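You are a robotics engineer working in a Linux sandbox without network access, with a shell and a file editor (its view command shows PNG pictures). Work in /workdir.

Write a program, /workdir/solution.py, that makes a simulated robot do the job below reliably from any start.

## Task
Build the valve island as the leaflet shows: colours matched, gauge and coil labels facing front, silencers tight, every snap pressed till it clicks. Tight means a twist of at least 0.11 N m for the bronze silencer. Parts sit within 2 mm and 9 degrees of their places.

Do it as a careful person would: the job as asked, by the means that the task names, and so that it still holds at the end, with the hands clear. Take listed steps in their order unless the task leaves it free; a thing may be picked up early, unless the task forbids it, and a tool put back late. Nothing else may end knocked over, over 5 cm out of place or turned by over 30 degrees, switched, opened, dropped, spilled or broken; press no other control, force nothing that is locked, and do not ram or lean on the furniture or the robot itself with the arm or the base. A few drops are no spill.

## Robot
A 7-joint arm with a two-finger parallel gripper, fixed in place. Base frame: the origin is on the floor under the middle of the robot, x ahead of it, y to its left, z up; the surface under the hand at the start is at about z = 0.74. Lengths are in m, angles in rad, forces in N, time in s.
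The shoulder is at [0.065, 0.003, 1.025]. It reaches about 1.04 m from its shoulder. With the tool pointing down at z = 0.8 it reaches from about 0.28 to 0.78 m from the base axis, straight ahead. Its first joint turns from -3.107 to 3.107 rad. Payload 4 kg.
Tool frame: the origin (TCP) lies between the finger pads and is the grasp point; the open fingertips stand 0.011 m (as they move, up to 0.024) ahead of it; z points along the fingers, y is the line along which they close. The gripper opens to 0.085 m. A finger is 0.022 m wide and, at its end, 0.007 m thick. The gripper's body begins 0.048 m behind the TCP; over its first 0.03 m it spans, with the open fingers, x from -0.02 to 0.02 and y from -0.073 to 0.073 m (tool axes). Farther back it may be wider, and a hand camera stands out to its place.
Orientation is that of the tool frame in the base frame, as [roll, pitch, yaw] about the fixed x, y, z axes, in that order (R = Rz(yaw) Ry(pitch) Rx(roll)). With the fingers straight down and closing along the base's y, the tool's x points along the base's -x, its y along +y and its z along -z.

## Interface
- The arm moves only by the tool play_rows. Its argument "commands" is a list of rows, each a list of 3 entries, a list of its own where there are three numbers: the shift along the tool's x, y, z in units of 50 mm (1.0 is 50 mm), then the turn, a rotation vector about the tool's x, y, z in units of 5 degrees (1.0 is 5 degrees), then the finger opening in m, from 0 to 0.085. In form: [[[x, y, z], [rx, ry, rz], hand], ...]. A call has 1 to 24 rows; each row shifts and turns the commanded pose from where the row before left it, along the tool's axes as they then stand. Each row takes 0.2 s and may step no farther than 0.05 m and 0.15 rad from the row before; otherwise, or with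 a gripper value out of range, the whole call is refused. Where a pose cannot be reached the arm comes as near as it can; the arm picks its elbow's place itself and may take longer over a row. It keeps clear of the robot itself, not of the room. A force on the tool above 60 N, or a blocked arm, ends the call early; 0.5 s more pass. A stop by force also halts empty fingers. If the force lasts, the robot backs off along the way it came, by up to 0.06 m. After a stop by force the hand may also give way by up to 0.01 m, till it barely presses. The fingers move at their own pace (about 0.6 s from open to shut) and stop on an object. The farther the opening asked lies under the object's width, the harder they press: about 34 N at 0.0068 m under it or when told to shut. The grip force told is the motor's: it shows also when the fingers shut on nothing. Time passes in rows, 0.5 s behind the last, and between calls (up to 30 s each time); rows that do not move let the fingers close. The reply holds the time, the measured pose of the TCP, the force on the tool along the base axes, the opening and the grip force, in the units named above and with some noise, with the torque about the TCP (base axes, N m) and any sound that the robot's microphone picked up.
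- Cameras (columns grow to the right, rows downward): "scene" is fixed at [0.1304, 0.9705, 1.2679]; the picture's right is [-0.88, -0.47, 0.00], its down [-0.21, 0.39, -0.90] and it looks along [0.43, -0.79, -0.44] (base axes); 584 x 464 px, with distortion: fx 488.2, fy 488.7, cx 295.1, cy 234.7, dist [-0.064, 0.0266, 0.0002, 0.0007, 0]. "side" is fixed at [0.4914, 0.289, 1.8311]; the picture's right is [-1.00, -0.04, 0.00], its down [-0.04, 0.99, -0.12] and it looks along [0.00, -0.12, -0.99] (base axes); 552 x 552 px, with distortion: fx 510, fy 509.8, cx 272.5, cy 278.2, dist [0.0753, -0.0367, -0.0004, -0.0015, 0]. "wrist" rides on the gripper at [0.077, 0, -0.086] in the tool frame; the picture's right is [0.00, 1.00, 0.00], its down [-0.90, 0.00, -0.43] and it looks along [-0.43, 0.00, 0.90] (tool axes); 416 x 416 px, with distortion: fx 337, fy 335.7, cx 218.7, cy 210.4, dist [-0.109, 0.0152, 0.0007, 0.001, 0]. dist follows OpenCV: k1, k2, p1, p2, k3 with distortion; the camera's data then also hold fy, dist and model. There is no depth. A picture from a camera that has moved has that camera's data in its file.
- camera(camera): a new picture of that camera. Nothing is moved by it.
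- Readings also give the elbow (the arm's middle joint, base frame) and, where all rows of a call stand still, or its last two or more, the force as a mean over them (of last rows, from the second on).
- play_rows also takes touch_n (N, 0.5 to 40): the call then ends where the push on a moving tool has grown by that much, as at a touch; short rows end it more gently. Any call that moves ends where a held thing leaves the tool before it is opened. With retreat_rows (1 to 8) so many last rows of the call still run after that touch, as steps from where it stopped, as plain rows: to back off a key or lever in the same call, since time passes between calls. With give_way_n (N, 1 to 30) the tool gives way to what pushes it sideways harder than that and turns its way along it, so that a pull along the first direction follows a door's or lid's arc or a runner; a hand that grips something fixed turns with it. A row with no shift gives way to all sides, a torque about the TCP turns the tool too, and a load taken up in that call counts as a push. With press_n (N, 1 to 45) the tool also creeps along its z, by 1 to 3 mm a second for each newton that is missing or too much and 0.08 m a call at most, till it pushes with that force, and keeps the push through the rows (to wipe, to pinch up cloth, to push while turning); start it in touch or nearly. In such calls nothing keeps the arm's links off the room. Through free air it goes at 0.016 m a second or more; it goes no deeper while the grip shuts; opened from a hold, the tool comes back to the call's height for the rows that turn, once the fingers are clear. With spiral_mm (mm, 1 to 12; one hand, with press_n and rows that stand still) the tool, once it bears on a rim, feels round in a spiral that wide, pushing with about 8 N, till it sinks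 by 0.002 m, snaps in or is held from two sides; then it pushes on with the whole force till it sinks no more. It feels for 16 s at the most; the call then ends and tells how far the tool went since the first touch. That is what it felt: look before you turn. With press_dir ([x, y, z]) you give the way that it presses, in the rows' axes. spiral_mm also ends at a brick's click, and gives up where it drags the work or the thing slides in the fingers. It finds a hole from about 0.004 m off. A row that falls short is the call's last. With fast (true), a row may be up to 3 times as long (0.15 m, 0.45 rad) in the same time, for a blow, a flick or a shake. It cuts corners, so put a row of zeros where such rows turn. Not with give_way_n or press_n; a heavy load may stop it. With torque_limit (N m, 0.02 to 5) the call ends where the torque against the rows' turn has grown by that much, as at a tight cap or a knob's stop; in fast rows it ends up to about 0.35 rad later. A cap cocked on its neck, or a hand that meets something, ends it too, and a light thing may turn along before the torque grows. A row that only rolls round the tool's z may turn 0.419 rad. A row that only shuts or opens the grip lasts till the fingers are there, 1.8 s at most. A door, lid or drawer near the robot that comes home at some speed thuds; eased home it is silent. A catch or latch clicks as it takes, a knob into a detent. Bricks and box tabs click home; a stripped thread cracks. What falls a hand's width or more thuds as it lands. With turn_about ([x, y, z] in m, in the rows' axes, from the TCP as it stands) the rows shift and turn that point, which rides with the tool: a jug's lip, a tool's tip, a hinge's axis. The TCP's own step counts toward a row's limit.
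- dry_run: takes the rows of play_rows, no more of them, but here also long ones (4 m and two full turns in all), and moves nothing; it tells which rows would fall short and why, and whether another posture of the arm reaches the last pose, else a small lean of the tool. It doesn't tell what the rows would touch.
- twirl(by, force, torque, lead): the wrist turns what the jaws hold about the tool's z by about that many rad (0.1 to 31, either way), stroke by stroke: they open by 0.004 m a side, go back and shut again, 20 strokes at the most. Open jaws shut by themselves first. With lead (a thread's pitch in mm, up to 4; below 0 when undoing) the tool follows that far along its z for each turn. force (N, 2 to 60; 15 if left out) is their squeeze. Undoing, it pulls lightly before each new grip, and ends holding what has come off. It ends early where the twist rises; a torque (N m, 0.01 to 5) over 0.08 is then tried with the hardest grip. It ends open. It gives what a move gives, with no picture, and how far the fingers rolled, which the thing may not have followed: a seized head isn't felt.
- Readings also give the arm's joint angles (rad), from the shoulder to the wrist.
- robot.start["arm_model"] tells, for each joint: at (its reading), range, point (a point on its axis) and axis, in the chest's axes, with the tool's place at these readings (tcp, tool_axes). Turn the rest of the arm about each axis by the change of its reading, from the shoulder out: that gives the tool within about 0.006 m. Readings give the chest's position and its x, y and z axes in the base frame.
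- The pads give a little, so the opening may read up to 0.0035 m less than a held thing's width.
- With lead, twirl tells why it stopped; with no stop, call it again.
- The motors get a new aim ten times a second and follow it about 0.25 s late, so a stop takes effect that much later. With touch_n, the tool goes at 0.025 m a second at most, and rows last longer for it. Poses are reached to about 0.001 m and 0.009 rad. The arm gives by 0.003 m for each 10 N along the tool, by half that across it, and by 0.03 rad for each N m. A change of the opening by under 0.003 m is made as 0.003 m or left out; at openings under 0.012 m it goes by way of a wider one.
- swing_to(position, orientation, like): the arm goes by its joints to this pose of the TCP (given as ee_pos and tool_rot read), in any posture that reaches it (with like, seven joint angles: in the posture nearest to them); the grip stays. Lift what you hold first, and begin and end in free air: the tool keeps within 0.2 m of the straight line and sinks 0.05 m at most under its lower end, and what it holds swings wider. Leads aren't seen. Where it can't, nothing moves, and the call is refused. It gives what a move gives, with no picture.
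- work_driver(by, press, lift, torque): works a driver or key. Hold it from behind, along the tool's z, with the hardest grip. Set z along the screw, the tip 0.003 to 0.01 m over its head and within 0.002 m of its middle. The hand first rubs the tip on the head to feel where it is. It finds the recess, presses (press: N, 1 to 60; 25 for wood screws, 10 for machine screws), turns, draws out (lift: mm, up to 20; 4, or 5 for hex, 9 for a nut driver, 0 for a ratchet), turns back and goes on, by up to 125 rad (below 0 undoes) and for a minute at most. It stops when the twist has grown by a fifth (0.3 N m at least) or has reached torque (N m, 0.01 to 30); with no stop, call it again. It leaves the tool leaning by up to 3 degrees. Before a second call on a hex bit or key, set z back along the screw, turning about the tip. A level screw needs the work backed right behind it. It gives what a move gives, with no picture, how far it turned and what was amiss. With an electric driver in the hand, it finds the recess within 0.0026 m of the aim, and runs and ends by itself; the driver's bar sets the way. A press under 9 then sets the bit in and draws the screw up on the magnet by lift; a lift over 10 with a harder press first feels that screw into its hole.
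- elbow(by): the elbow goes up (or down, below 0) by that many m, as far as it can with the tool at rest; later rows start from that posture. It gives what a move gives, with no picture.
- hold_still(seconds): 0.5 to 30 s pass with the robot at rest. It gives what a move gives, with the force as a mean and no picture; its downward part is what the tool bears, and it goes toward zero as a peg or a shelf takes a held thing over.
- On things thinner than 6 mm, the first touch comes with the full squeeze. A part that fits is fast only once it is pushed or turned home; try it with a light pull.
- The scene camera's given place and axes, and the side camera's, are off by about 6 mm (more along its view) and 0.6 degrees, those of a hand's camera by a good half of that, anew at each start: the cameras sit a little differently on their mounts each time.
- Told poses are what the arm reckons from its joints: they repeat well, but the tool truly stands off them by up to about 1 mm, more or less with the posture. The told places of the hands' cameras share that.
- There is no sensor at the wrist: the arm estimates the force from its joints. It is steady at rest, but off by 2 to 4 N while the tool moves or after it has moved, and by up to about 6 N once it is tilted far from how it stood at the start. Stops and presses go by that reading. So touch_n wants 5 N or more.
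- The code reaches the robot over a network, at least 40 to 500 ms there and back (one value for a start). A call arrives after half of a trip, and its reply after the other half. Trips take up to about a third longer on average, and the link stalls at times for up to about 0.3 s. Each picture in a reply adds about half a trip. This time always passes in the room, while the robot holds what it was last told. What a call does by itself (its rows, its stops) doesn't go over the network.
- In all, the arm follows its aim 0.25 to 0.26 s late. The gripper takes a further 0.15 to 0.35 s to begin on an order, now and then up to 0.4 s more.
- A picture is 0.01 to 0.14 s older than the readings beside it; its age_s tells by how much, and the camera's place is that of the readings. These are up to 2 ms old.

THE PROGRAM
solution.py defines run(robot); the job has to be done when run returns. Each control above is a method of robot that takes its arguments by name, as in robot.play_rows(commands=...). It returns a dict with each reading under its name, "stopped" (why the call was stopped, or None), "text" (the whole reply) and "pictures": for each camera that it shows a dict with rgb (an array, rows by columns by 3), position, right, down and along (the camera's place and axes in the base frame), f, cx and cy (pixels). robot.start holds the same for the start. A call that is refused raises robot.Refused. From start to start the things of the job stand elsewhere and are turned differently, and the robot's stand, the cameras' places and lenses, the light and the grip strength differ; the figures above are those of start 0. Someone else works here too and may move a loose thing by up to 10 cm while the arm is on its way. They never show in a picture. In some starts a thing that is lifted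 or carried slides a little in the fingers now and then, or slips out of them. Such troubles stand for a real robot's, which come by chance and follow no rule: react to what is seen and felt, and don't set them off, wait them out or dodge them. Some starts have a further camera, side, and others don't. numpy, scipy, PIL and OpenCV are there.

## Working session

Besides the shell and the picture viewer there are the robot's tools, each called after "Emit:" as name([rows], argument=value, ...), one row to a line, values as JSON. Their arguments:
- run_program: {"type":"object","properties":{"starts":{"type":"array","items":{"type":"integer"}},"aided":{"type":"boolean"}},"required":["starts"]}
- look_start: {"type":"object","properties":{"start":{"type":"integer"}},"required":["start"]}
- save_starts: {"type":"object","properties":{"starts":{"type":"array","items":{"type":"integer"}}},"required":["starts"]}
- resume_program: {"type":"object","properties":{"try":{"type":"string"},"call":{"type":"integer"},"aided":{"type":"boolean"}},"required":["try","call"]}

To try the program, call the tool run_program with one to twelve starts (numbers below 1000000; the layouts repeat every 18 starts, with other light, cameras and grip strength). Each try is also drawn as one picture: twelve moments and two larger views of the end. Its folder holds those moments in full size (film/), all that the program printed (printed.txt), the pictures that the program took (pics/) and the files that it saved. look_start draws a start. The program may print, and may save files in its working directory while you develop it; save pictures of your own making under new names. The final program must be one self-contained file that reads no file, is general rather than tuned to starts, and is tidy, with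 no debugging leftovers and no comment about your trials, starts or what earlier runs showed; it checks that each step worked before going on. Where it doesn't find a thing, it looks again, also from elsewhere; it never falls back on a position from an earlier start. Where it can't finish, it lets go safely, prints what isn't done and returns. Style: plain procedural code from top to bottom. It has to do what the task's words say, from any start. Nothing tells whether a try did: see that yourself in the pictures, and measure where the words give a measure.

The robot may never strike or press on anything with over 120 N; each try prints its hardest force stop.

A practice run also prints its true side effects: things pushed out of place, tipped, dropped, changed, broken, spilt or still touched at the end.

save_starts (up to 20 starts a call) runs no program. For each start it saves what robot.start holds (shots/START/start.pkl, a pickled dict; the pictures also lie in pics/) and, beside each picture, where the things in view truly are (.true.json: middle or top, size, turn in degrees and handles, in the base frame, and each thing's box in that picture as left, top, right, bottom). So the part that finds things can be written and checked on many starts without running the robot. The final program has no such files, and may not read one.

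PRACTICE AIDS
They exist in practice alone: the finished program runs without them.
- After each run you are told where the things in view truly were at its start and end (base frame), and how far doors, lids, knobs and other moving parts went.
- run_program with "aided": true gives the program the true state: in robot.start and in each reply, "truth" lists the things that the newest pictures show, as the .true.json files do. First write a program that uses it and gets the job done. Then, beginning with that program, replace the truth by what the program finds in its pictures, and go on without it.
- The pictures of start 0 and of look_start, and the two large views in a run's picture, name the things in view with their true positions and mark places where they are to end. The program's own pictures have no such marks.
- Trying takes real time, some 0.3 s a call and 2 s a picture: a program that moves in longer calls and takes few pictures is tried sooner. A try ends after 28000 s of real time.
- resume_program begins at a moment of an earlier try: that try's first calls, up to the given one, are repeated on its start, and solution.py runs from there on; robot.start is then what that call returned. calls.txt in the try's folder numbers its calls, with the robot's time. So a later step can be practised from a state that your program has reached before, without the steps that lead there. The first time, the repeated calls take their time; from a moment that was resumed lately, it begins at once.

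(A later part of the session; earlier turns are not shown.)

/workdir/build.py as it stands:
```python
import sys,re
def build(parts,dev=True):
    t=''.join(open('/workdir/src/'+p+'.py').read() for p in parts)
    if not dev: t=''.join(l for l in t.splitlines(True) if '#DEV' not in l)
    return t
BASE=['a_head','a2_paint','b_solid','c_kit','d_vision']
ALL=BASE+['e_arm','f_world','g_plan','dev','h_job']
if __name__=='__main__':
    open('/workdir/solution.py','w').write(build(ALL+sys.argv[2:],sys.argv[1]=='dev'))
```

```bash
cd /workdir && cp solution.py good_021.py && python build.py final && python -c "import solution" && wc -l solution.py && sed -n 1,470p solution.py
```

```text
1781 solution.py
"""Builds the valve island of the leaflet, guided by the hand camera and by touch.

The hand camera surveys the bench, and models of the parts are fitted to the edges and colours in its pictures.
Then, in the leaflet's order, each part is taken, turned upright if need be, fed into its seat and pushed until it
clicks or screwed until it is tight. Each seat is checked in a picture before the next part is fetched.

Poses are 4 x 4 matrices in the base frame. Shapes are written in mm, all else is in m.
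A part's own frame has x to the right, y to the back and z up, as the part sits on the rail.
"""
from itertools import product

import cv2
import numpy as np
from scipy.spatial.transform import Rotation

MM = 0.001
DEG = np.pi / 180
UP = np.array([0.0, 0.0, 1.0])


# ---------------------------------------------------------------- poses

def pose(shift=(0, 0, 0), turn=(0, 0, 0)):
    """A pose from a shift and a rotation vector."""
    result = np.eye(4)
    result[:3, :3] = cv2.Rodrigues(np.array(turn, float))[0]
    result[:3, 3] = shift
    return result


def inverse(a):
    result = np.eye(4)
    result[:3, :3] = a[:3, :3].T
    result[:3, 3] = -a[:3, :3].T @ a[:3, 3]
    return result


def carry_points(a, points):
    return np.asarray(points, float) @ a[:3, :3].T + a[:3, 3]


def turn_of(a):
    return Rotation.from_matrix(a[:3, :3]).as_rotvec()


def placed(a, position):
    """The pose with its turn kept, at another position."""
    result = a.copy()
    result[:3, 3] = position
    return result


def raised(a, height):
    return placed(a, a[:3, 3] + height * UP)


def wrapped(angle):
    return (angle + np.pi) % (2 * np.pi) - np.pi


def unit(v):
    return v / np.maximum(np.linalg.norm(v, axis=-1, keepdims=True), 1e-12)


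# ---------------------------------------------------------------- paints

# Red, green and blue relative to the bench top, of a face that looks up and of one that looks sideways.
PAINTS = {
    "bench": ((1.0, 1.0, 1.0), (1.0, 1.0, 1.0)),
    "black": ((0.58, 0.56, 0.55), (0.23, 0.22, 0.22)),
    "hole": ((0.12, 0.12, 0.12), (0.1, 0.1, 0.1)),
    "gasket": ((0.64, 0.62, 0.62), (0.4, 0.4, 0.4)),
    "red": ((1.65, 0.55, 0.5), (0.77, 0.24, 0.22)),
    "yellow": ((1.94, 1.56, 0.51), (0.83, 0.64, 0.17)),
    "green": ((0.56, 1.2, 0.72), (0.22, 0.52, 0.31)),
    "blue": ((0.57, 0.92, 1.5), (0.22, 0.41, 0.72)),
    "navy": ((0.42, 0.6, 0.95), (0.12, 0.22, 0.38)),
    "white": ((1.8, 1.73, 1.65), (0.95, 0.92, 0.88)),
    "dial": ((1.8, 1.73, 1.65), (1.29, 1.25, 1.19)),
    "alloy": ((1.79, 1.75, 1.74), (0.66, 0.65, 0.64)),
    "grey": ((1.3, 1.28, 1.27), (0.56, 0.55, 0.55)),
    "steel": ((1.35, 1.33, 1.3), (0.8, 0.8, 0.78)),
    "bronze": ((1.28, 0.94, 0.55), (0.89, 0.65, 0.37)),
    "brass": ((1.7, 1.3, 0.55), (1.2, 0.92, 0.4)),
}
PAINT_INDEX = {name: i for i, name in enumerate(PAINTS)}
PAINT_TOP, PAINT_SIDE = np.array(list(PAINTS.values())).transpose(1, 0, 2)


# ---------------------------------------------------------------- solids

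def prism(outline, low, high, paint, axis=2, smooth=False, taper=1.0):
    """A convex outline drawn out along z (axis 2), y (axis 1) or x (axis 0)."""
    outline = np.array(outline, float)
    n = len(outline)
    top = outline.mean(0) + taper * (outline - outline.mean(0))
    corners = np.vstack([np.insert(outline, axis, low, axis=1), np.insert(top, axis, high, axis=1)]) * MM
    faces = [[i, (i + 1) % n, n + (i + 1) % n, n + i] for i in range(n)]
    faces += [list(range(n)), list(range(n, 2 * n))]
    first, second, third = (corners[[face[k] for face in faces]] for k in range(3))
    normals = unit(np.cross(second - first, third - first))
    normals *= np.sign(np.sum(normals * (first - corners.mean(0)), 1))[:, None]
    edges = [(n + i, n + (i + 1) % n, i, n + 1, False) for i in range(n)]
    if abs(high - low) > 0.3:
        edges += [(i, (i + 1) % n, i, n, False) for i in range(n)]
        edges += [(i, n + i, (i - 1) % n, i, smooth) for i in range(n)]
    return {"corners": corners, "faces": faces, "normals": normals, "offsets": np.sum(normals * first, 1),
            "edges": edges, "paint": paint, "flat": abs(high - low) <= 0.3}


def box(x0, x1, y0, y1, z0, z1, paint):
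    return prism([(x0, y0), (x1, y0), (x1, y1), (x0, y1)], z0, z1, paint)


def cylinder(a, b, radius, low, high, paint, axis=2, sides=20, taper=1.0):
    angles = np.arange(sides) * 2 * np.pi / sides
    radius = radius * (1 + 3.3 / sides ** 2)
    outline = np.c_[a + radius * np.cos(angles), b + radius * np.sin(angles)]
    return prism(outline, low, high, paint, axis, True, taper)


def face_samples(corners, spacing):
    """Points spread over a convex face, and the area that each stands for."""
    area = np.linalg.norm(np.cross(corners, np.roll(corners, -1, 0)).sum(0)) / 2
    if len(corners) == 4:
        a, b = (max(1, round(np.linalg.norm(corners[k] - corners[0]) / spacing)) for k in (1, 3))
        u, v = (g.reshape(-1, 1) for g in np.meshgrid((np.arange(a) + 0.5) / a, (np.arange(b) + 0.5) / b))
        points = (1 - v) * ((1 - u) * corners[0] + u * corners[1]) + v * ((1 - u) * corners[3] + u * corners[2])
    else:
        k = np.arange(max(3, round(area / spacing ** 2)))
        around = k * 0.618034 % 1 * len(corners)
        i = around.astype(int)
        rim = corners[i] + (around - i)[:, None] * (corners[(i + 1) % len(corners)] - corners[i])
        points = corners.mean(0) + np.sqrt((k + 0.5) / len(k))[:, None] * (rim - corners.mean(0))
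    return points, area / len(points)


def shape(solids, spacing=2.5 * MM):
    """Joins solids into one shape, with points on its edges and on its skin."""
    s = {"solids": solids,
         "normals": np.vstack([q["normals"] for q in solids]),
         "offsets": np.concatenate([q["offsets"] for q in solids]),
         "first": np.cumsum([0] + [len(q["offsets"]) for q in solids[:-1]]),
         "paint": np.array([PAINT_INDEX[q["paint"]] for q in solids]),
         "corners": np.vstack([q["corners"] for q in solids])}
    s["low"], s["high"] = s["corners"].min(0), s["corners"].max(0)
    s["middle"] = (s["low"] + s["high"]) / 2
    s["radius"] = np.linalg.norm(s["corners"] - s["middle"], axis=1).max()
    edge, skin = [], []
    for q in solids:
        for i, j, a, b, smooth in q["edges"]:
            step = q["corners"][j] - q["corners"][i]
            length = np.linalg.norm(step)
            n = max(1, round(length / spacing))
            edge += [[*(q["corners"][i] + step * (k + 0.5) / n), *(step / length), *q["normals"][a],
                      *q["normals"][b], smooth, length / n] for k in range(n)]
        for face, normal in zip(q["faces"], q["normals"]):
            points, area = face_samples(q["corners"][face], spacing)
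            skin += [[*p, *normal, area, PAINT_INDEX[q["paint"]]] for p in points]
    edge, skin = np.array(edge), np.array(skin)
    skin = skin[(skin[:, 6] > 0.1 * MM ** 2) & (skin[:, 7] != PAINT_INDEX["hole"])]
    skin = skin[distance_to(s, skin[:, :3] + 0.03 * MM * skin[:, 3:6]) > 0]
    s.update(edge=edge[:, :3], edge_along=edge[:, 3:6], edge_left=edge[:, 6:9], edge_right=edge[:, 9:12],
             edge_smooth=edge[:, 12] > 0, edge_length=edge[:, 13],
             skin=skin[:, :3], skin_normal=skin[:, 3:6], skin_area=skin[:, 6], skin_paint=skin[:, 7].astype(int))
    return s


def distance_to(s, points):
    """A lower bound of the distance of points, in the shape's frame, from the shape; below 0 inside it."""
    return np.maximum.reduceat(points @ s["normals"].T - s["offsets"], s["first"], axis=1).min(1)


def cast(things, origin, rays):
    """Follows unit rays from a point: the distance, paint and normal of what each meets first."""
    depth = np.full(len(rays), np.inf)
    paint = np.zeros(len(rays), int)
    normal = np.tile(UP, (len(rays), 1))
    for thing in things:
        s, turn = thing["shape"], thing["pose"][:3, :3]
        start, local = (origin - thing["pose"][:3, 3]) @ turn, rays @ turn
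        towards = s["middle"] - start
        near = np.flatnonzero(towards @ towards - np.maximum(local @ towards, 0) ** 2 < s["radius"] ** 2)
        if len(near) == 0:
            continue
        slope = local[near] @ s["normals"].T
        slope[np.abs(slope) < 1e-9] = 1e-9
        cross = (s["offsets"] - s["normals"] @ start) / slope
        entries = np.where(slope < 0, cross, -np.inf)
        entry = np.maximum.reduceat(entries, s["first"], axis=1)
        leave = np.minimum.reduceat(np.where(slope > 0, cross, np.inf), s["first"], axis=1)
        entry[(entry > leave) | (entry < 0)] = np.inf
        solid, first_hit = entry.argmin(1), entry.min(1)
        nearer = first_hit < depth[near]
        face = (entries[nearer] == first_hit[nearer, None]).argmax(1)
        hit = near[nearer]
        depth[hit], paint[hit] = first_hit[nearer], s["paint"][solid[nearer]]
        normal[hit] = 0 if thing.get("shadowed") else s["normals"][face] @ turn.T
    return depth, paint, normal


# ---------------------------------------------------------------- the kit

STATIONS = {"red": -92, "yellow": -46, "green": 0, "black": 46, "blue": 92}
COLOURS = ["red", "yellow", "green", "blue"]
RAIL_TOP = 30
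EXHAUST_PORTS = [(-146, 24), (-146, -22)]
FITTING_PORT, GAUGE_PORT = (146, -24), (146, 22)
POST_Y, DECK, POST_TOP, COIL_HEIGHT = -14, 24, 59, 28
HOLDER_TOP, HOLDER_HOLES = 24, (-30, 30)
FILM = 0.05


def rail_shape():
    top = RAIL_TOP
    solids = [box(-124, 124, -46, 46, 0, top, "alloy")]
    for side in (-1, 1):
        solids += [box(124 * side, 168 * side, -46, 46, 0, top, "grey"),
                   box(168 * side, 188 * side, -46, 46, 0, 8, "grey")]
        solids += [cylinder(178 * side, y, 5.9, 8, 13, "black", sides=12) for y in (-32, 32)]
    solids += [cylinder(x, y, 6.6, top, top + FILM, "hole", sides=12) for x, y in EXHAUST_PORTS]
    solids += [cylinder(x, y, 4.3, top, top + FILM, "hole", sides=12) for x, y in (FITTING_PORT, GAUGE_PORT)]
    for colour, x in STATIONS.items():
        gasket = [(12.8, 12), (10, 14.8), (-10, 14.8), (-12.8, 12), (-12.8, -12), (-10, -14.8), (10, -14.8), (12.8, -12)]
        solids += [prism(np.add(gasket, (x, 0)), top, top + FILM, "gasket"),
                   box(x - 14.9, x + 14.9, -44.1, -34.7, top, top + FILM, colour),
                   prism([(x - 16.8, 7.5), (x + 16.8, 7.5), (x + 16.8, 25), (x - 16.8, 25)], -46, -46 - FILM, colour, 1),
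                   cylinder(x, -22, 3, top, top + 7, "steel", sides=8),
                   cylinder(x, 22, 4.1, top, top + 6, "steel", sides=8)]
    return shape(solids, 5 * MM)


def valve_shape(colour):
    return shape([box(-13.9, 13.9, -31.9, 31.9, 0, 8.5, "black"), box(-13.9, 13.9, -31.9, 31.9, 8.5, DECK, colour),
                  box(-13.9, 13.9, 0, 31.9, DECK, 35.5, colour),
                  cylinder(0, 8.5, 6, 35.5, 38, "white", sides=12), cylinder(0, 23.5, 6, 35.5, 38, "white", sides=12),
                  cylinder(0, POST_Y, 4, DECK, POST_TOP - 2, "steel", sides=12),
                  cylinder(0, POST_Y, 4, POST_TOP - 2, POST_TOP, "steel", sides=12, taper=0.7),
                  prism([(-11.5, 12), (11.5, 12), (11.5, 20), (-11.5, 20)], -31.9, -31.9 - FILM, "white", 1)], 3 * MM)


def plate_shape():
    return shape([box(-14, 14, -31.9, 31.9, 0, 17, "black"), box(-12.2, 12.2, -6.2, 6.2, 17, 17 + FILM, "white")], 3 * MM)


def coil_shape():
    return shape([box(-12, 12, -12.9, 12.9, 0, COIL_HEIGHT, "black"), box(-9, 9, -22.8, -12.9, 5, 23, "grey"),
                  cylinder(0, 0, 4.9, COIL_HEIGHT, COIL_HEIGHT + FILM, "hole", sides=12),
                  cylinder(0, 0, 4.9, 0, -FILM, "hole", sides=12)])


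def cap_shape(colour):
    return shape([cylinder(0, 0, 8.5, 0, 11.9, colour), cylinder(0, 0, 8.5, 11.9, 13.8, colour, taper=0.85),
                  cylinder(0, 0, 4.2, 0, -FILM, "hole", sides=12)], 2 * MM)


def silencer_shape():
    return shape([cylinder(0, 0, 6.3, -8, 0, "brass", sides=12), cylinder(0, 0, 10.1, 0, 10, "brass"),
                  cylinder(0, 0, 10, 10, 38.4, "bronze"), cylinder(0, 0, 10, 38.4, 41.7, "bronze", taper=0.85)])


def gauge_shape():
    return shape([cylinder(0, 0, 4, -17, 0, "brass", sides=12), box(-7, 7, -7, 7, 0, 12, "brass"),
                  cylinder(0, 30.9, 19.7, -12, 11.2, "black", axis=1, sides=28),
                  cylinder(0, 30.9, 19.7, 11.2, 11.8, "black", axis=1, sides=28, taper=0.97),
                  cylinder(0, 30.9, 18, -12, -12 - FILM, "dial", axis=1, sides=24)], 3 * MM)


def fitting_shape():
    return shape([cylinder(0, 0, 3.7, -16.8, 0, "white", sides=12), cylinder(0, 0, 9.25, 0, 24, "white"),
                  cylinder(0, 0, 8.9, 24, 28, "blue"), cylinder(0, 0, 4.9, 28, 28 + FILM, "navy", sides=12)])


def holder_shape():
    holes = [cylinder(x, 0, 4.6, HOLDER_TOP, HOLDER_TOP + FILM, "hole", sides=12) for x in HOLDER_HOLES]
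    return shape([box(-55, 55, -20, 20, 0, HOLDER_TOP, "white")] + holes, 5 * MM)


def leaflet_shape():
    strip = np.array([(0, 3), (14.85, 28.7), (18.35, 25.7), (3.5, 0)])
    return shape([prism(strip + (14.85 * k, 25.7 * k), -210, 210, "white", axis=0) for k in range(10)], 20 * MM)


# ---------------------------------------------------------------- the hand

FULL_OPENING = 0.085
HAND_SHAPES = {}


def tip_reach(opening):
    """How far the fingertips stand ahead of the TCP; they swing on links of 57.5 mm."""
    return np.sqrt(0.0575 ** 2 - (opening / 2 - 0.0055) ** 2) - 0.033


def hand_shape(opening):
    """Fingers, linkage, body and camera in the tool frame."""
    key = round(opening / MM * 2)
    if key not in HAND_SHAPES:
        gap, tip = key / 4, tip_reach(key / 2 * MM) / MM
        knee_y, knee_z = np.interp(gap, [0, 14, 42.5], [60, 66, 74]), np.interp(gap, [0, 14, 42.5], [-62, -70, -86])
        solids = [box(-20, 20, -25, 25, -100, -48, "black"), box(-20, 20, -42, 42, -100, -66, "black"),
                  box(-54, -30, -21, 21, -128, -82, "black"), cylinder(0, 0, 40, -150, -100, "black", sides=10),
                  cylinder(0, 0, 47, -290, -150, "black", sides=10), box(30, 80, -46, 46, -185, -150, "black"),
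                  prism([(63, -93), (87, -80), (100, -103), (76, -116)], -15, 15, "black", axis=1)]
        finger = [(11, [(gap, tip), (gap + 7.3, tip), (gap + 7.3, tip - 38), (gap, tip - 38)]),
                  (8, [(gap + 7.3, tip - 6), (gap + 13, tip - 7), (gap + 14.5, tip - 38), (gap + 7.3, tip - 38)]),
                  (14, [(gap + 14, tip - 37), (gap + 28, tip - 44), (knee_y + 1, knee_z), (knee_y - 14, knee_z - 6)]),
                  (18, [(gap + 2, tip - 42), (gap + 8, tip - 36), (gap + 16, tip - 42), (20, -78), (7, -72)])]
        for side, (half, outline) in product((-1, 1), finger):
            solids.append(prism(np.multiply(outline, (side, 1)), -half, half, "black", axis=0))
        s = shape(solids, 7 * MM)
        s["points"] = np.vstack([s["skin"], s["edge"], s["corners"]])
        s["points"] = s["points"][(s["points"][:, 2] > -0.13) | (np.arange(len(s["points"])) % 4 == 0)]
        HAND_SHAPES[key] = s
    return HAND_SHAPES[key]


# ---------------------------------------------------------------- pictures

def make_view(picture):
    """A picture with its lens and the camera's told pose."""
    told = np.eye(4)
    told[:3, :3] = Rotation.from_matrix(np.array([picture[k] for k in ("right", "down", "along")]).T).as_matrix()
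    told[:3, 3] = picture["position"]
    lens = np.array([[picture["f"], 0, picture["cx"]], [0, picture.get("fy", picture["f"]), picture["cy"]], [0, 0, 1]])
    rgb = cv2.GaussianBlur(np.asarray(picture["rgb"], np.float32), (0, 0), 0.7)
    return {"rgb": rgb, "colour": rgb / np.median(rgb[::4, ::4], (0, 1)), "lens": lens, "told": told, "pose": told,
            "dist": np.array(picture.get("dist", [0] * 5), float), "hand": []}


def project(view, points, camera=None):
    """The pixels of points of the base frame."""
    camera = view["pose"] if camera is None else camera
    local = (points - camera[:3, 3]) @ camera[:3, :3]
    depth = np.maximum(local[..., 2], 1e-3)
    x, y = np.clip(local[..., 0] / depth, -1.3, 1.3), np.clip(local[..., 1] / depth, -1.3, 1.3)
    k1, k2, p1, p2, k3 = view["dist"]
    r2 = np.minimum(x * x + y * y, 1.3)
    radial = 1 + r2 * (k1 + r2 * (k2 + r2 * k3))
    u = x * radial + 2 * p1 * x * y + p2 * (r2 + 2 * x * x)
    v = y * radial + p1 * (r2 + 2 * y * y) + 2 * p2 * x * y
    lens = view["lens"]
    return np.stack([lens[0, 0] * u + lens[0, 2], lens[1, 1] * v + lens[1, 2]], -1)


def rays_of(view, pixels):
    flat = cv2.undistortPointsIter(np.array(pixels, float).reshape(-1, 1, 2), view["lens"], view["dist"], None, None,
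                                   (cv2.TERM_CRITERIA_COUNT, 12, 0)).reshape(-1, 2)
    return unit(np.c_[flat, np.ones(len(flat))]) @ view["pose"][:3, :3].T


def on_level(view, pixels, height):
    """Where the rays of pixels meet a level plane."""
    rays, eye = rays_of(view, pixels), view["pose"][:3, 3]
    return eye + rays * ((height - eye[2]) / np.minimum(rays[:, 2], -0.05))[:, None]


def inside_picture(view, pixels, margin):
    rows, columns = view["rgb"].shape[:2]
    return np.all((pixels > margin) & (pixels < np.array([columns, rows]) - 1 - margin), -1)


def sample(image, pixels):
    """The image at pixels given as an array of n x m x 2."""
    return cv2.remap(image, pixels.astype(np.float32), None, cv2.INTER_LINEAR, borderMode=cv2.BORDER_REPLICATE)


def shaded(paint, normal):
    """The colour, relative to the bench top, that a face of this paint and normal should have."""
    up = np.clip(normal[..., 2:], 0, 1)
    return PAINT_SIDE[paint] + up * (PAINT_TOP[paint] - PAINT_SIDE[paint])


def edge_marks(view, thing, others, reach):
    """Finds the thing's edges in the picture, within reach pixels of where its pose puts them."""
    s, a, eye = thing["shape"], thing["pose"], view["pose"][:3, 3]
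    towards = carry_points(inverse(a), eye) - s["edge"]
    left, right = np.sum(towards * s["edge_left"], 1) > 0, np.sum(towards * s["edge_right"], 1) > 0
    points = carry_points(a, s["edge"])
    pixels = project(view, points)
    index = np.flatnonzero(np.where(s["edge_smooth"], left != right, left | right) & inside_picture(view, pixels, 4))
    if len(index) == 0:
        return None
    points, pixels = points[index], pixels[index]
    along = (project(view, points + 0.1 * MM * s["edge_along"][index] @ a[:3, :3].T) - pixels) / (0.1 * MM)
    across = unit(along)[:, ::-1] * [-1, 1]
    rays = np.vstack([unit(points - eye), rays_of(view, pixels - across), rays_of(view, pixels + across)])
    depth, paint, normal = cast([thing] + others + view["hand"], eye, rays)
    colour = shaded(paint, normal).reshape(3, -1, 3)
    step = colour[2] - colour[1]
    contrast = np.linalg.norm(step, axis=1)
    keep = (depth[:len(index)] > np.linalg.norm(points - eye, axis=1) - 0.3 * MM) & (contrast > 0.12)
    for shift in (-2.5, 2.5):
        keep &= cast(view["hand"], eye, rays_of(view, pixels + shift * across))[0] > np.linalg.norm(points - eye, axis=1)
    if not keep.any():
        return None
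    length = (np.linalg.norm(along, axis=1) * s["edge_length"][index])[keep]
    index, pixels, across, step, contrast = index[keep], pixels[keep], across[keep], step[keep], contrast[keep]
    offsets = np.arange(-reach - 1.5, reach + 1.6, 0.5)
    line = pixels[:, None] + offsets[None, :, None] * across[:, None]
    aside = (across[:, ::-1] * [1, -1] * np.minimum(length / 3, 1.5)[:, None])[:, None]
    profile = sum(sample(view["colour"], line + k * aside) for k in (-1, 0, 1)) / 3
    profile = np.einsum("nmc,nc->nm", profile, step / contrast[:, None])
    slope, offsets = (profile[:, 4:] - profile[:, :-4]) / 2, offsets[2:-2]
    inner = slope[:, 1:-1]
    peak = (inner >= slope[:, :-2]) & (inner > slope[:, 2:]) & (inner > np.maximum(0.015, 0.05 * contrast)[:, None])
    merit = np.sqrt(np.clip(inner / (0.25 * contrast[:, None]), 0, 1)) * np.exp(-0.5 * (offsets[1:-1] / reach) ** 2)
    best = (merit * peak).argmax(1) + 1
    rows = np.arange(len(best))
    found = peak[rows, best - 1]
    before, here, after = slope[rows, best - 1], slope[rows, best], slope[rows, best + 1]
    offset = offsets[best] + 0.25 * (before - after) / np.minimum(before - 2 * here + after, -1e-6)
    offset = np.where(found, offset, 0)
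    share = np.minimum(length, 6) / 6
    return {"view": view, "index": index, "points": s["edge"][index], "across": across, "offset": offset,
            "goal": np.sum(pixels * across, 1) + offset, "found": found, "share": share * np.minimum(contrast / 0.5, 1),
            "weight": found * share * np.clip(here / 0.08, 0, 1) ** 2}


def mark_errors(marks, a, camera=None):
    """How many pixels the edges of a thing at pose a lie beside their marks."""
    return np.sum(project(marks["view"], carry_points(a, marks["points"]), camera) * marks["across"], 1) - marks["goal"]


def settle(errors, weight, spread, start, tolerance):
    """Robust least squares: parameters that are drawn to 0 with their spread and make the errors small."""
    x = start.copy()
    probes = np.eye(len(x)) * 1e-5
    base = errors(x)
    slopes = np.stack([(errors(x + p) - base) / 1e-5 for p in probes], 1)
    change = np.zeros(len(x))
    for width in (3 * tolerance, 2 * tolerance, tolerance, tolerance, tolerance):
        miss = base + slopes @ change
        w = weight / (1 + (miss / width) ** 2) ** 2 / 0.7 ** 2
        change = -np.linalg.solve(slopes.T @ (slopes * w[:, None]) + np.diag(spread ** -2.0),
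                                  slopes.T @ (w * base) + x / spread ** 2)
    return x + change


def refine(thing, views, others, spread, frame=None, reaches=(6, 4, 2.5, 1.5)):
    """Moves the thing until its edges lie on those of the pictures; returns the share of edges that do.

    spread tells how far it may shift along and turn about the axes of frame."""
    first = thing["pose"]
    frame = placed(np.eye(4) if frame is None else frame, carry_points(first, thing["shape"]["middle"]))
    within = inverse(frame) @ first
    x, agreement = np.zeros(6), 0.0
    for reach in reaches:
        marks = [m for m in (edge_marks(v, thing, others, reach) for v in views) if m]
        if not marks:
            return 0.0

        def errors(y):
            return np.concatenate([mark_errors(m, frame @ pose(y[:3], y[3:]) @ within) for m in marks])

        weight, share, found = (np.concatenate([m[k] for m in marks]) for k in ("weight", "share", "found"))
        x = settle(errors, weight, np.array(spread), x, max(0.8, reach / 3))
        thing["pose"] = frame @ pose(x[:3], x[3:]) @ within
        agreement = np.sum(share * (found & (np.abs(errors(x)) < 1.0))) / np.sum(share)
    return agreement


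# ---------------------------------------------------------------- the arm

STATE = {}
CAMERA_ON_TOOL = pose([0.077, 0, -0.087], [0, -0.4445, 0]) @ pose(turn=[0, 0, 90 * DEG])


class Trouble(Exception):
    """A step did not work; it may be tried again."""
```

```bash
cd /workdir && sed -n 470,860p solution.py
```

```text
    """A step did not work; it may be tried again."""


def listen(reply):
    """Counts the clicks of parts that go home and the pops of parts that come loose."""
    heard = str(reply.get("heard"))
    STATE["clicks"] += "snap" in heard or "click" in heard
    STATE["pops"] += "pop" in heard


def take_reading(reply):
    """Notes what the robot tells, and raises Trouble if the fingers have lost their part."""
    STATE["tool"] = pose(reply["ee_pos"], Rotation.from_euler("xyz", reply["tool_rot"]).as_rotvec())
    STATE["width"] = reply["width"]
    listen(reply)
    held = STATE["held"]
    if held and reply["width"] < held["width"] - 6.5 * MM:
        held.update(last=STATE["tool"][:3, 3], fallen=True)
        STATE["held"] = None
        raise Trouble("it slipped out of the fingers")
    return reply


def measure_arm(start):
    """Takes the shoulder's place and the lengths of the arm's parts from the robot's own data."""
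    model = start["arm_model"]
    points = np.array(model["point"])
    chest = np.array(start["chest position"])
    STATE["shoulder"] = chest + np.array(start["chest axes"]).T @ np.array([*points[0, :2], points[1, 2]])
    STATE["lengths"] = [np.linalg.norm(a - b) for a, b in
                        [(points[1], points[3]), (points[3], points[5]), (points[5], np.array(model["tcp"]))]]


def tool_pose(position, heading, lean=0.0):
    """Fingers down with the camera's side towards heading; lean swings the fingertips to that side."""
    return pose(position, [0, 0, heading]) @ pose(turn=[0, -lean, 0]) @ pose(turn=[np.pi, 0, 0])


def heading_of(tool):
    return np.arctan2(tool[0, 1], -tool[1, 1])


def bearing_of(point):
    return np.arctan2(*(point[:2] - STATE["shoulder"][:2])[::-1])


def posture_for(tool):
    """The joint angles with the elbow straight up, or None if the wrist is out of reach."""
    upper, fore, hand = STATE["lengths"]
    wrist = tool[:3, 3] - hand * tool[:3, 2] - STATE["shoulder"]
    span = np.linalg.norm(wrist)
    if not 0.27 < span < upper + fore - 0.012:
        return None
    bearing = np.arctan2(wrist[1], wrist[0])
    elbow = np.arccos((span ** 2 - upper ** 2 - fore ** 2) / (2 * upper * fore))
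    shoulder = np.arccos(wrist[2] / span) - np.arctan2(fore * np.sin(elbow), upper + fore * np.cos(elbow))
    forearm = pose(turn=[0, 0, bearing]) @ pose(turn=[0, shoulder + elbow, 0])
    local = forearm[:3, :3].T @ tool[:3, :3]
    roll = np.arctan2(local[1, 2], local[0, 2])
    roll = wrapped(2 * roll) / 2
    local = pose(turn=[0, 0, -roll])[:3, :3] @ local
    bend = np.arctan2(local[0, 2], local[2, 2])
    return np.array([bearing, shoulder, 0, elbow, roll, bend, np.arctan2(-local[1, 0], -local[1, 1])])


def in_reach(tool):
    joints = posture_for(tool)
    return (joints is not None and 0.2 < joints[5] < 1.95 and abs(joints[6]) < 2.85
            and abs(wrapped(heading_of(tool) - bearing_of(tool[:3, 3]))) < 2.85)


def rows_through(poses, opening, step=0.045, turn=0.14):
    """The rows that take the tool in straight lines from where it is through the poses."""
    rows, here = [], STATE["tool"]
    for goal in poses:
        shift, rotation = goal[:3, 3] - here[:3, 3], turn_of(inverse(here) @ goal)
        n = max(1, int(np.ceil(max(np.linalg.norm(shift) / step, np.linalg.norm(rotation) / turn))))
        for k in range(n):
            axes = (here @ pose(turn=rotation * k / n))[:3, :3]
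            rows.append([(shift @ axes / n / 0.05).tolist(), (rotation / n / (5 * DEG)).tolist(), opening])
        here = goal
    return rows


def still_rows(count):
    return [[[0, 0, 0], [0, 0, 0], STATE["opening"]]] * count


def play(rows, **options):
    """Plays the rows, 24 to a call, until one of the calls is stopped."""
    for k in range(0, len(rows), 24):
        reply = take_reading(STATE["robot"].play_rows(commands=rows[k:k + 24], **options))
        if reply["stopped"]:
            break
    return reply


def move(*poses, step=0.045, turn=0.14, **options):
    return play(rows_through(poses, STATE["opening"], step, turn), **options)


def move_exactly(goal):
    """The joints stick a little, so the last of the way is made up in small corrections."""
    for _ in range(4):
        if np.linalg.norm((STATE["tool"] - goal)[:2, 3]) > 0.3 * MM:
            play(rows_through([goal], STATE["opening"], 0.015) + still_rows(1))


def lower_to(goal, force=8, step=5 * MM):
    """Goes down to the goal unless something is touched before; returns how far above it the tool ends."""
    move(goal, step=step, touch_n=force)
    return STATE["tool"][2, 3] - goal[2, 3]


def press_down(force, rows=6, slant=0.33, **options):
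    """Pushes straight down. The arm bends outward under a load, so it has to creep on a slant towards the shoulder."""
    inward = unit((STATE["shoulder"] - STATE["tool"][:3, 3]) * [1, 1, 0])
    way = unit(slant * inward - UP) @ STATE["tool"][:3, :3]
    return play(still_rows(rows), press_n=force, press_dir=way.tolist(), **options)


def sink(force):
    """Lets the tool sink under a light push until something bears it."""
    for _ in range(5):
        height = STATE["tool"][2, 3]
        press_down(force, 5, slant=0)
        if height - STATE["tool"][2, 3] < 1 * MM:
            return


def set_fingers(opening):
    STATE["opening"] = float(np.clip(opening, 0, FULL_OPENING))
    return play(still_rows(3))


def swing_to_any(goals):
    """Goes through free air to the first of the poses that the arm accepts, in the posture that the plans assume."""
    for goal in goals:
        angles = Rotation.from_matrix(goal[:3, :3]).as_euler("xyz").tolist()
        like = (posture_for(goal) * [1, 1, 1, 1, -1, 1, -1]).tolist()
        try:
            take_reading(STATE["robot"].swing_to(position=goal[:3, 3].tolist(), orientation=angles, like=like))
            return
        except STATE["robot"].Refused as refusal:
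            print(f"A swing was refused: {refusal}.")


def tool_for_view(target, heading, lean, distance):
    """The tool's pose from which the camera looks straight at the target."""
    tool = tool_pose([0, 0, 0], heading, lean)
    return placed(tool, target - carry_points(tool @ STATE["camera"], [0, 0, distance]))


# ---------------------------------------------------------------- what lies where

DOWN, TOP, LEFT, RIGHT, FRONT, BACK = (0, 0, -1), (0, 0, 1), (-1, 0, 0), (1, 0, 0), (0, -1, 0), (0, 1, 0)

# rests: the sides on which a thing may lie; usual: how many of them are tried unless it has fallen.
# stops: the sides on which it may be set down to be taken anew; one that needs a holder then stands in its seat.
# stand: the height of its lowest point over the bench when it stands upright in a holder.
# grips: the axis along which the fingers close, the width there, the points to hold, how far the tips pass them, a cost.
# entry: the height over its seat at which a part first meets the island; sits: where it stays before it is pushed.
# push: the forces that are tried to take it home; crown: where the fingertips can press on it.
KINDS = {
    "valve": {"rests": [DOWN, LEFT, RIGHT, BACK, FRONT, (0, -0.92, 0.39), (0, 0.47, 0.88)], "usual": 3,
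              "stops": [DOWN, LEFT, RIGHT, BACK], "round": False,
              "grips": [(0, 28, [(0, 8, 19), (0, 16, 24), (0, 0, 17), (0, -14, 16)], 9, 0), (1, 64, [(0, 0, 14)], 9, 0.3),
                        (2, 38, [(0, 16, 19)], 9, 0.6)],
              "entry": 8.5, "sits": 1.5, "push": (24, 33), "crown": (0, 8, 38)},
    "plate": {"rests": [DOWN, TOP, LEFT, RIGHT], "usual": 1, "stops": [DOWN, LEFT, RIGHT], "round": False,
              "grips": [(0, 28, [(0, 0, 10), (0, 12, 10), (0, -12, 10)], 7, 0), (1, 64, [(0, 0, 9.5)], 6, 0.3),
                        (2, 17, [(0, 0, 8.5)], 9, 0.6)],
              "entry": 8.5, "sits": 1.5, "push": (24, 33), "crown": (0, 0, 17)},
    "coil": {"rests": [DOWN, TOP, LEFT, RIGHT, BACK, FRONT], "usual": 1,
             "stops": [DOWN, TOP, LEFT, RIGHT, BACK], "round": False,
             "grips": [(0, 24, [(0, 0, 16), (0, 0, 22)], 9, 0), (1, 36, [(0, -5, 14), (0, -5, 21)], 6, 0.3),
                       (2, 28, [(0, 0, 14)], 9, 0.6)],
             "entry": 35, "sits": 0, "push": ()},
    "cap": {"rests": [DOWN, TOP, FRONT], "usual": 1,
            "stops": [DOWN, (0, -0.5, -0.87), FRONT, (0, -0.91, 0.42)], "round": True,
            "grips": [(0, 17, [(0, 0, 8), (0, 0, 5)], 6, 0)],
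            "entry": 7.5, "sits": 1.5, "push": (14, 21), "crown": (0, 0, 13.8)},
    "silencer": {"rests": [DOWN, FRONT, TOP], "usual": 1, "stops": [FRONT], "stand": 16, "round": True,
                 "grips": [(0, 20, [(0, 0, 29), (0, 0, 23)], 9, 0)],
                 "entry": 8, "sits": 5.3, "push": ()},
    "gauge": {"rests": [DOWN, BACK, FRONT, (0.94, 0, -0.33), (-0.94, 0, -0.33)], "usual": 1,
              "stops": [BACK, FRONT, DOWN], "stand": 7, "round": False,
              "grips": [(0, 40, [(0, 0, 31)], 9, 0), (1, 24, [(0, 0, 31)], 9, 3)],
              "entry": 17, "sits": 1.5, "push": (21, 30), "crown": (0, 0, 51)},
    "fitting": {"rests": [FRONT, TOP], "usual": 1, "stops": [FRONT, TOP], "round": True,
                "grips": [(0, 18.5, [(0, 0, 12)], 9, 0)],
                "entry": 17, "sits": 5.5, "push": (21, 30), "crown": (0, 0, 28)},
    "holder": {"rests": [DOWN], "usual": 1, "round": False},
}

# The parts that only their labels tell the way round of: the label's frame, and its lines with width, foot and top in mm.
LABELS = {"plate": (pose([0, 0, 17 * MM]), [("SPARE", 20, -2.3, 2.3)]),
          "coil": (pose([0, -22.8 * MM, 14 * MM], [90 * DEG, 0, 0]), [("24 V", 12.4, 0.4, 5), ("DC", 8.8, -5.3, -0.7)])}


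def list_things():
    """Everything of the job, large things first; none has a pose until it is seen."""
    listed = [("rail", "rail", "alloy", rail_shape()), ("leaflet", "leaflet", "white", leaflet_shape())]
    listed += [(f"{c} valve", "valve", c, valve_shape(c)) for c in COLOURS]
    listed += [(f"holder {k}", "holder", "white", holder_shape()) for k in (1, 2)]
    listed += [(f"silencer {k}", "silencer", "bronze", silencer_shape()) for k in (1, 2)]
    listed += [("gauge", "gauge", "black", gauge_shape()), ("blanking plate", "plate", "black", plate_shape())]
    listed += [(f"coil {k}", "coil", "black", coil_shape()) for k in (1, 2, 3, 4)]
    listed += [("fitting", "fitting", "white", fitting_shape())]
    listed += [(f"{c} cap", "cap", c, cap_shape(c)) for c in COLOURS]
    return {name: {"name": name, "kind": kind, "paint": paint, "shape": s, "pose": None, "sure": False,
                   "fixed": kind not in KINDS, "fallen": False, "unread": False, "last": None, "seen_at": 0, "misses": []}
            for name, kind, paint, s in listed}


def known(*but):
    """The things whose place is sure, but for the given ones."""
    return [t for t in STATE["things"].values() if t["sure"] and all(t["name"] != b["name"] for b in but)]


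def middle_of(thing):
    return carry_points(thing["pose"], thing["shape"]["middle"])


def on_rail(x, y, z):
    return STATE["things"]["rail"]["pose"] @ pose(np.array([x, y, z]) * MM)


def resting(s, side, heading, place):
    """The pose of a shape that lies on one side, with its middle over the place."""
    tip = Rotation.align_vectors([DOWN], [side])[0].as_rotvec()
    a = pose(turn=[0, 0, heading]) @ pose(turn=tip)
    offset = carry_points(a, s["middle"])
    offset[2] = carry_points(a, s["corners"])[:, 2].min()
    return placed(a, place - offset)


def on_work_area(points):
    """Whether points lie on the part of the bench where the kit can be."""
    local = carry_points(inverse(on_rail(0, 0, 0)), points)
    return ((np.abs(local[..., 0]) < 0.64) & (local[..., 1] < 0.33) & (points[..., 0] > 0.235)
            & (np.linalg.norm(points[..., :2] - STATE["shoulder"][:2], axis=-1) < 0.98))


GRID = 4


def grid_rays(view):
    rows, columns = view["rgb"].shape[:2]
    pixels = np.stack(np.meshgrid(np.arange(0, columns, GRID), np.arange(0, rows, GRID)), -1) + (GRID - 1) / 2
    return pixels, rays_of(view, pixels)


def cover_of(view, things, like=None):
    """The pixels that the things cover, with a margin; given a paint, only those where they look like it."""
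    pixels, rays = grid_rays(view)
    parts = [cast(things, view["pose"][:3, 3], bundle) for bundle in np.array_split(rays, 8)]
    depth, paint, normal = (np.concatenate(column) for column in zip(*parts))
    hit = np.isfinite(depth)
    if like:
        hit &= np.abs(np.log(shaded(paint, normal)[:, None] / PAINTS[like])).max(2).min(1) < 0.55
    hit = hit.reshape(pixels.shape[:2]).astype(np.uint8)
    hit = cv2.resize(hit, view["rgb"].shape[1::-1], interpolation=cv2.INTER_NEAREST)
    return cv2.dilate(hit, np.ones((7, 7), np.uint8)) > 0


def weigh_colours(view):
    """Rates each pixel from -100 to 100 for each paint, as a face that looks sideways and as one that looks up."""
    pixels, _ = grid_rays(view)
    size = view["rgb"].shape[1::-1]
    view["area"] = np.ones(size[::-1], bool)
    if STATE["things"]["rail"]["sure"]:
        area = on_work_area(on_level(view, pixels, STATE["bench"])).reshape(pixels.shape[:2])
        view["area"] = cv2.resize(area.astype(np.uint8), size, interpolation=cv2.INTER_NEAREST) > 0
    bare = view["area"] & ~cover_of(view, view["hand"] + known())
    if bare.mean() < 0.03:
        bare[:] = True
    colour = view["rgb"] / np.median(view["rgb"][bare], 0)
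    view["colour"] = colour.astype(np.float32)
    tint = (colour - colour.mean(2, keepdims=True)) / (colour.sum(2, keepdims=True) + 0.3)
    strength = np.linalg.norm(tint, axis=2)
    level = np.log(colour.mean(2) + 0.02).astype(np.float32)
    shade = np.zeros_like(level)
    for band in (0.35, 0.2):
        bench = (bare & (strength < 0.05) & (np.abs(level - shade) < band)).astype(np.float32)
        total, share = (cv2.resize(cv2.GaussianBlur(m[::GRID, ::GRID], (0, 0), 7), size) for m in (bench * level, bench))
        shade = total / (share + 0.01)
    level = level - shade
    coloured = np.clip((strength - 0.07) / 0.03, 0, 1)
    gains = np.zeros((len(PAINTS), 2, *level.shape), np.int8)
    for k, faces in enumerate(zip(PAINT_SIDE, PAINT_TOP)):
        for up, paint in enumerate(faces):
            own = (paint - paint.mean()) / (paint.sum() + 0.3)
            if np.linalg.norm(own) > 0.1:
                along = tint @ unit(own)
                gain = np.clip(np.minimum((along - 0.075) / 0.04, (along / (strength + 1e-6) - 0.88) / 0.05), -1, 1)
            else:
                expected = np.log(paint.mean())
                beyond = np.sign(expected) * level - min(abs(expected) / 3, 0.35)
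                gain = np.clip(beyond / 0.12, -1, 1) * min(1, abs(expected) / 0.7) * (1 - coloured) - coloured
            gains[k, up] = np.round(100 * gain)
    view["gains"] = gains


def take_view():
    """A picture of the hand camera, taken at rest."""
    take_reading(STATE["robot"].hold_still(seconds=0.5))
    reply = STATE["robot"].camera(camera="wrist")
    listen(reply)
    STATE["pictures"] += 1
    picture = reply["pictures"]["wrist"]
    view = make_view(picture)
    view["tool"] = STATE["tool"]
    view["pose"] = view["tool"] @ STATE["camera"]
    view["hand"] = [{"shape": hand_shape(STATE["width"]), "pose": view["tool"]}]
    weigh_colours(view)
    return view


def visible_skin(thing, view, others, most=400):
    """Points of the thing's skin that the camera sees: their places, areas and faces, and the share seen."""
    s, a, eye = thing["shape"], thing["pose"], view["pose"][:3, 3]
    points, normals = carry_points(a, s["skin"]), s["skin_normal"] @ a[:3, :3].T
    facing = np.sum(unit(eye - points) * normals, 1)
    index = np.flatnonzero(facing > 0.1)
    stride = 1 + len(index) // most
    index = index[::stride]
    rays, distance = unit(points[index] - eye), np.linalg.norm(points[index] - eye, axis=1)
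    own = cast([thing], eye, rays)[0] > distance - 0.03 * MM
    index, rays, distance = index[own], rays[own], distance[own]
    area = s["skin_area"][index] * facing[index] * stride
    seen = inside_picture(view, project(view, points[index]), 2) & (cast(others, eye, rays)[0] > distance - 1 * MM)
    index = index[seen]
    face = s["skin_paint"][index], (normals[index, 2] > 0.5).astype(int)
    return points[index], area[seen], face, area[seen].sum() / max(area.sum(), 1e-12)


def gains_at(view, gains, face, points):
    """The ratings, from -1 to 1, of the pixels at points; a face is a paint and whether it looks up."""
    pixels = project(view, points)
    inside = inside_picture(view, pixels, 0)
    column, row = np.where(inside[..., None], pixels + 0.5, 0).astype(int).T
    return gains[face[0], face[1], row.T, column.T] * inside / 100


def in_sight(thing, view):
    return inside_picture(view, project(view, middle_of(thing)), -0.5 * thing["shape"]["radius"] * view["lens"][0, 0]
                          / np.linalg.norm(middle_of(thing) - view["pose"][:3, 3]))


def colour_match(thing, views, others):
    """How well the pictures have the thing's colours, from -1 to 1, and the largest share of it that one shows."""
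    gain, total, best = 0.0, 1e-9, 0.0
    for view in views:
        points, area, face, share = visible_skin(thing, view, view["hand"] + others)
        level = np.abs(np.log(np.where(face[1][:, None], PAINT_TOP[face[0]], PAINT_SIDE[face[0]]))).max(1)
        gain += np.sum(area * gains_at(view, view["gains"], face, points))
        total += np.sum(area * np.minimum(level / 0.7, 1))
        best = max(best, share)
    return gain / total, best


FLAT = [6 * MM, 6 * MM, 0.02 * MM, 1e-4, 1e-4, 0.15]
SEATED = [1.2 * MM, 1.2 * MM, 3 * MM, 0.05, 0.05, 0.1]
FREE = [5 * MM, 5 * MM, 5 * MM, 0.2, 0.2, 0.2]


def neighbours(thing, reach=0.12):
    centre = middle_of(thing)
    return [t for t in known(thing) if np.linalg.norm(middle_of(t) - centre) < t["shape"]["radius"] + reach]


def clearest_first(views, thing, others):
    return sorted(views, key=lambda v: -visible_skin(thing, v, v["hand"] + others, 60)[3] ** 2
                  / np.linalg.norm(v["pose"][:3, 3] - middle_of(thing)))


def assess(thing, at, views, spread=FLAT):
    """Fits the thing to the pictures from a first pose, and rates the fit by edges and colours."""
    trial = dict(thing, pose=at)
    others = neighbours(trial)
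    views = [v for v in views if in_sight(trial, v)]
    if len(views) > 3:
        views = clearest_first(views, trial, others)[:3]
    trial["edges"] = refine(trial, views, others, spread, reaches=(5, 3, 1.5) if spread is FLAT else (10, 6, 3, 1.5))
    trial["colours"], trial["seen"] = colour_match(trial, views, others)
    trial["merit"] = trial["edges"] + trial["colours"]
    return trial


def is_convincing(trial):
```

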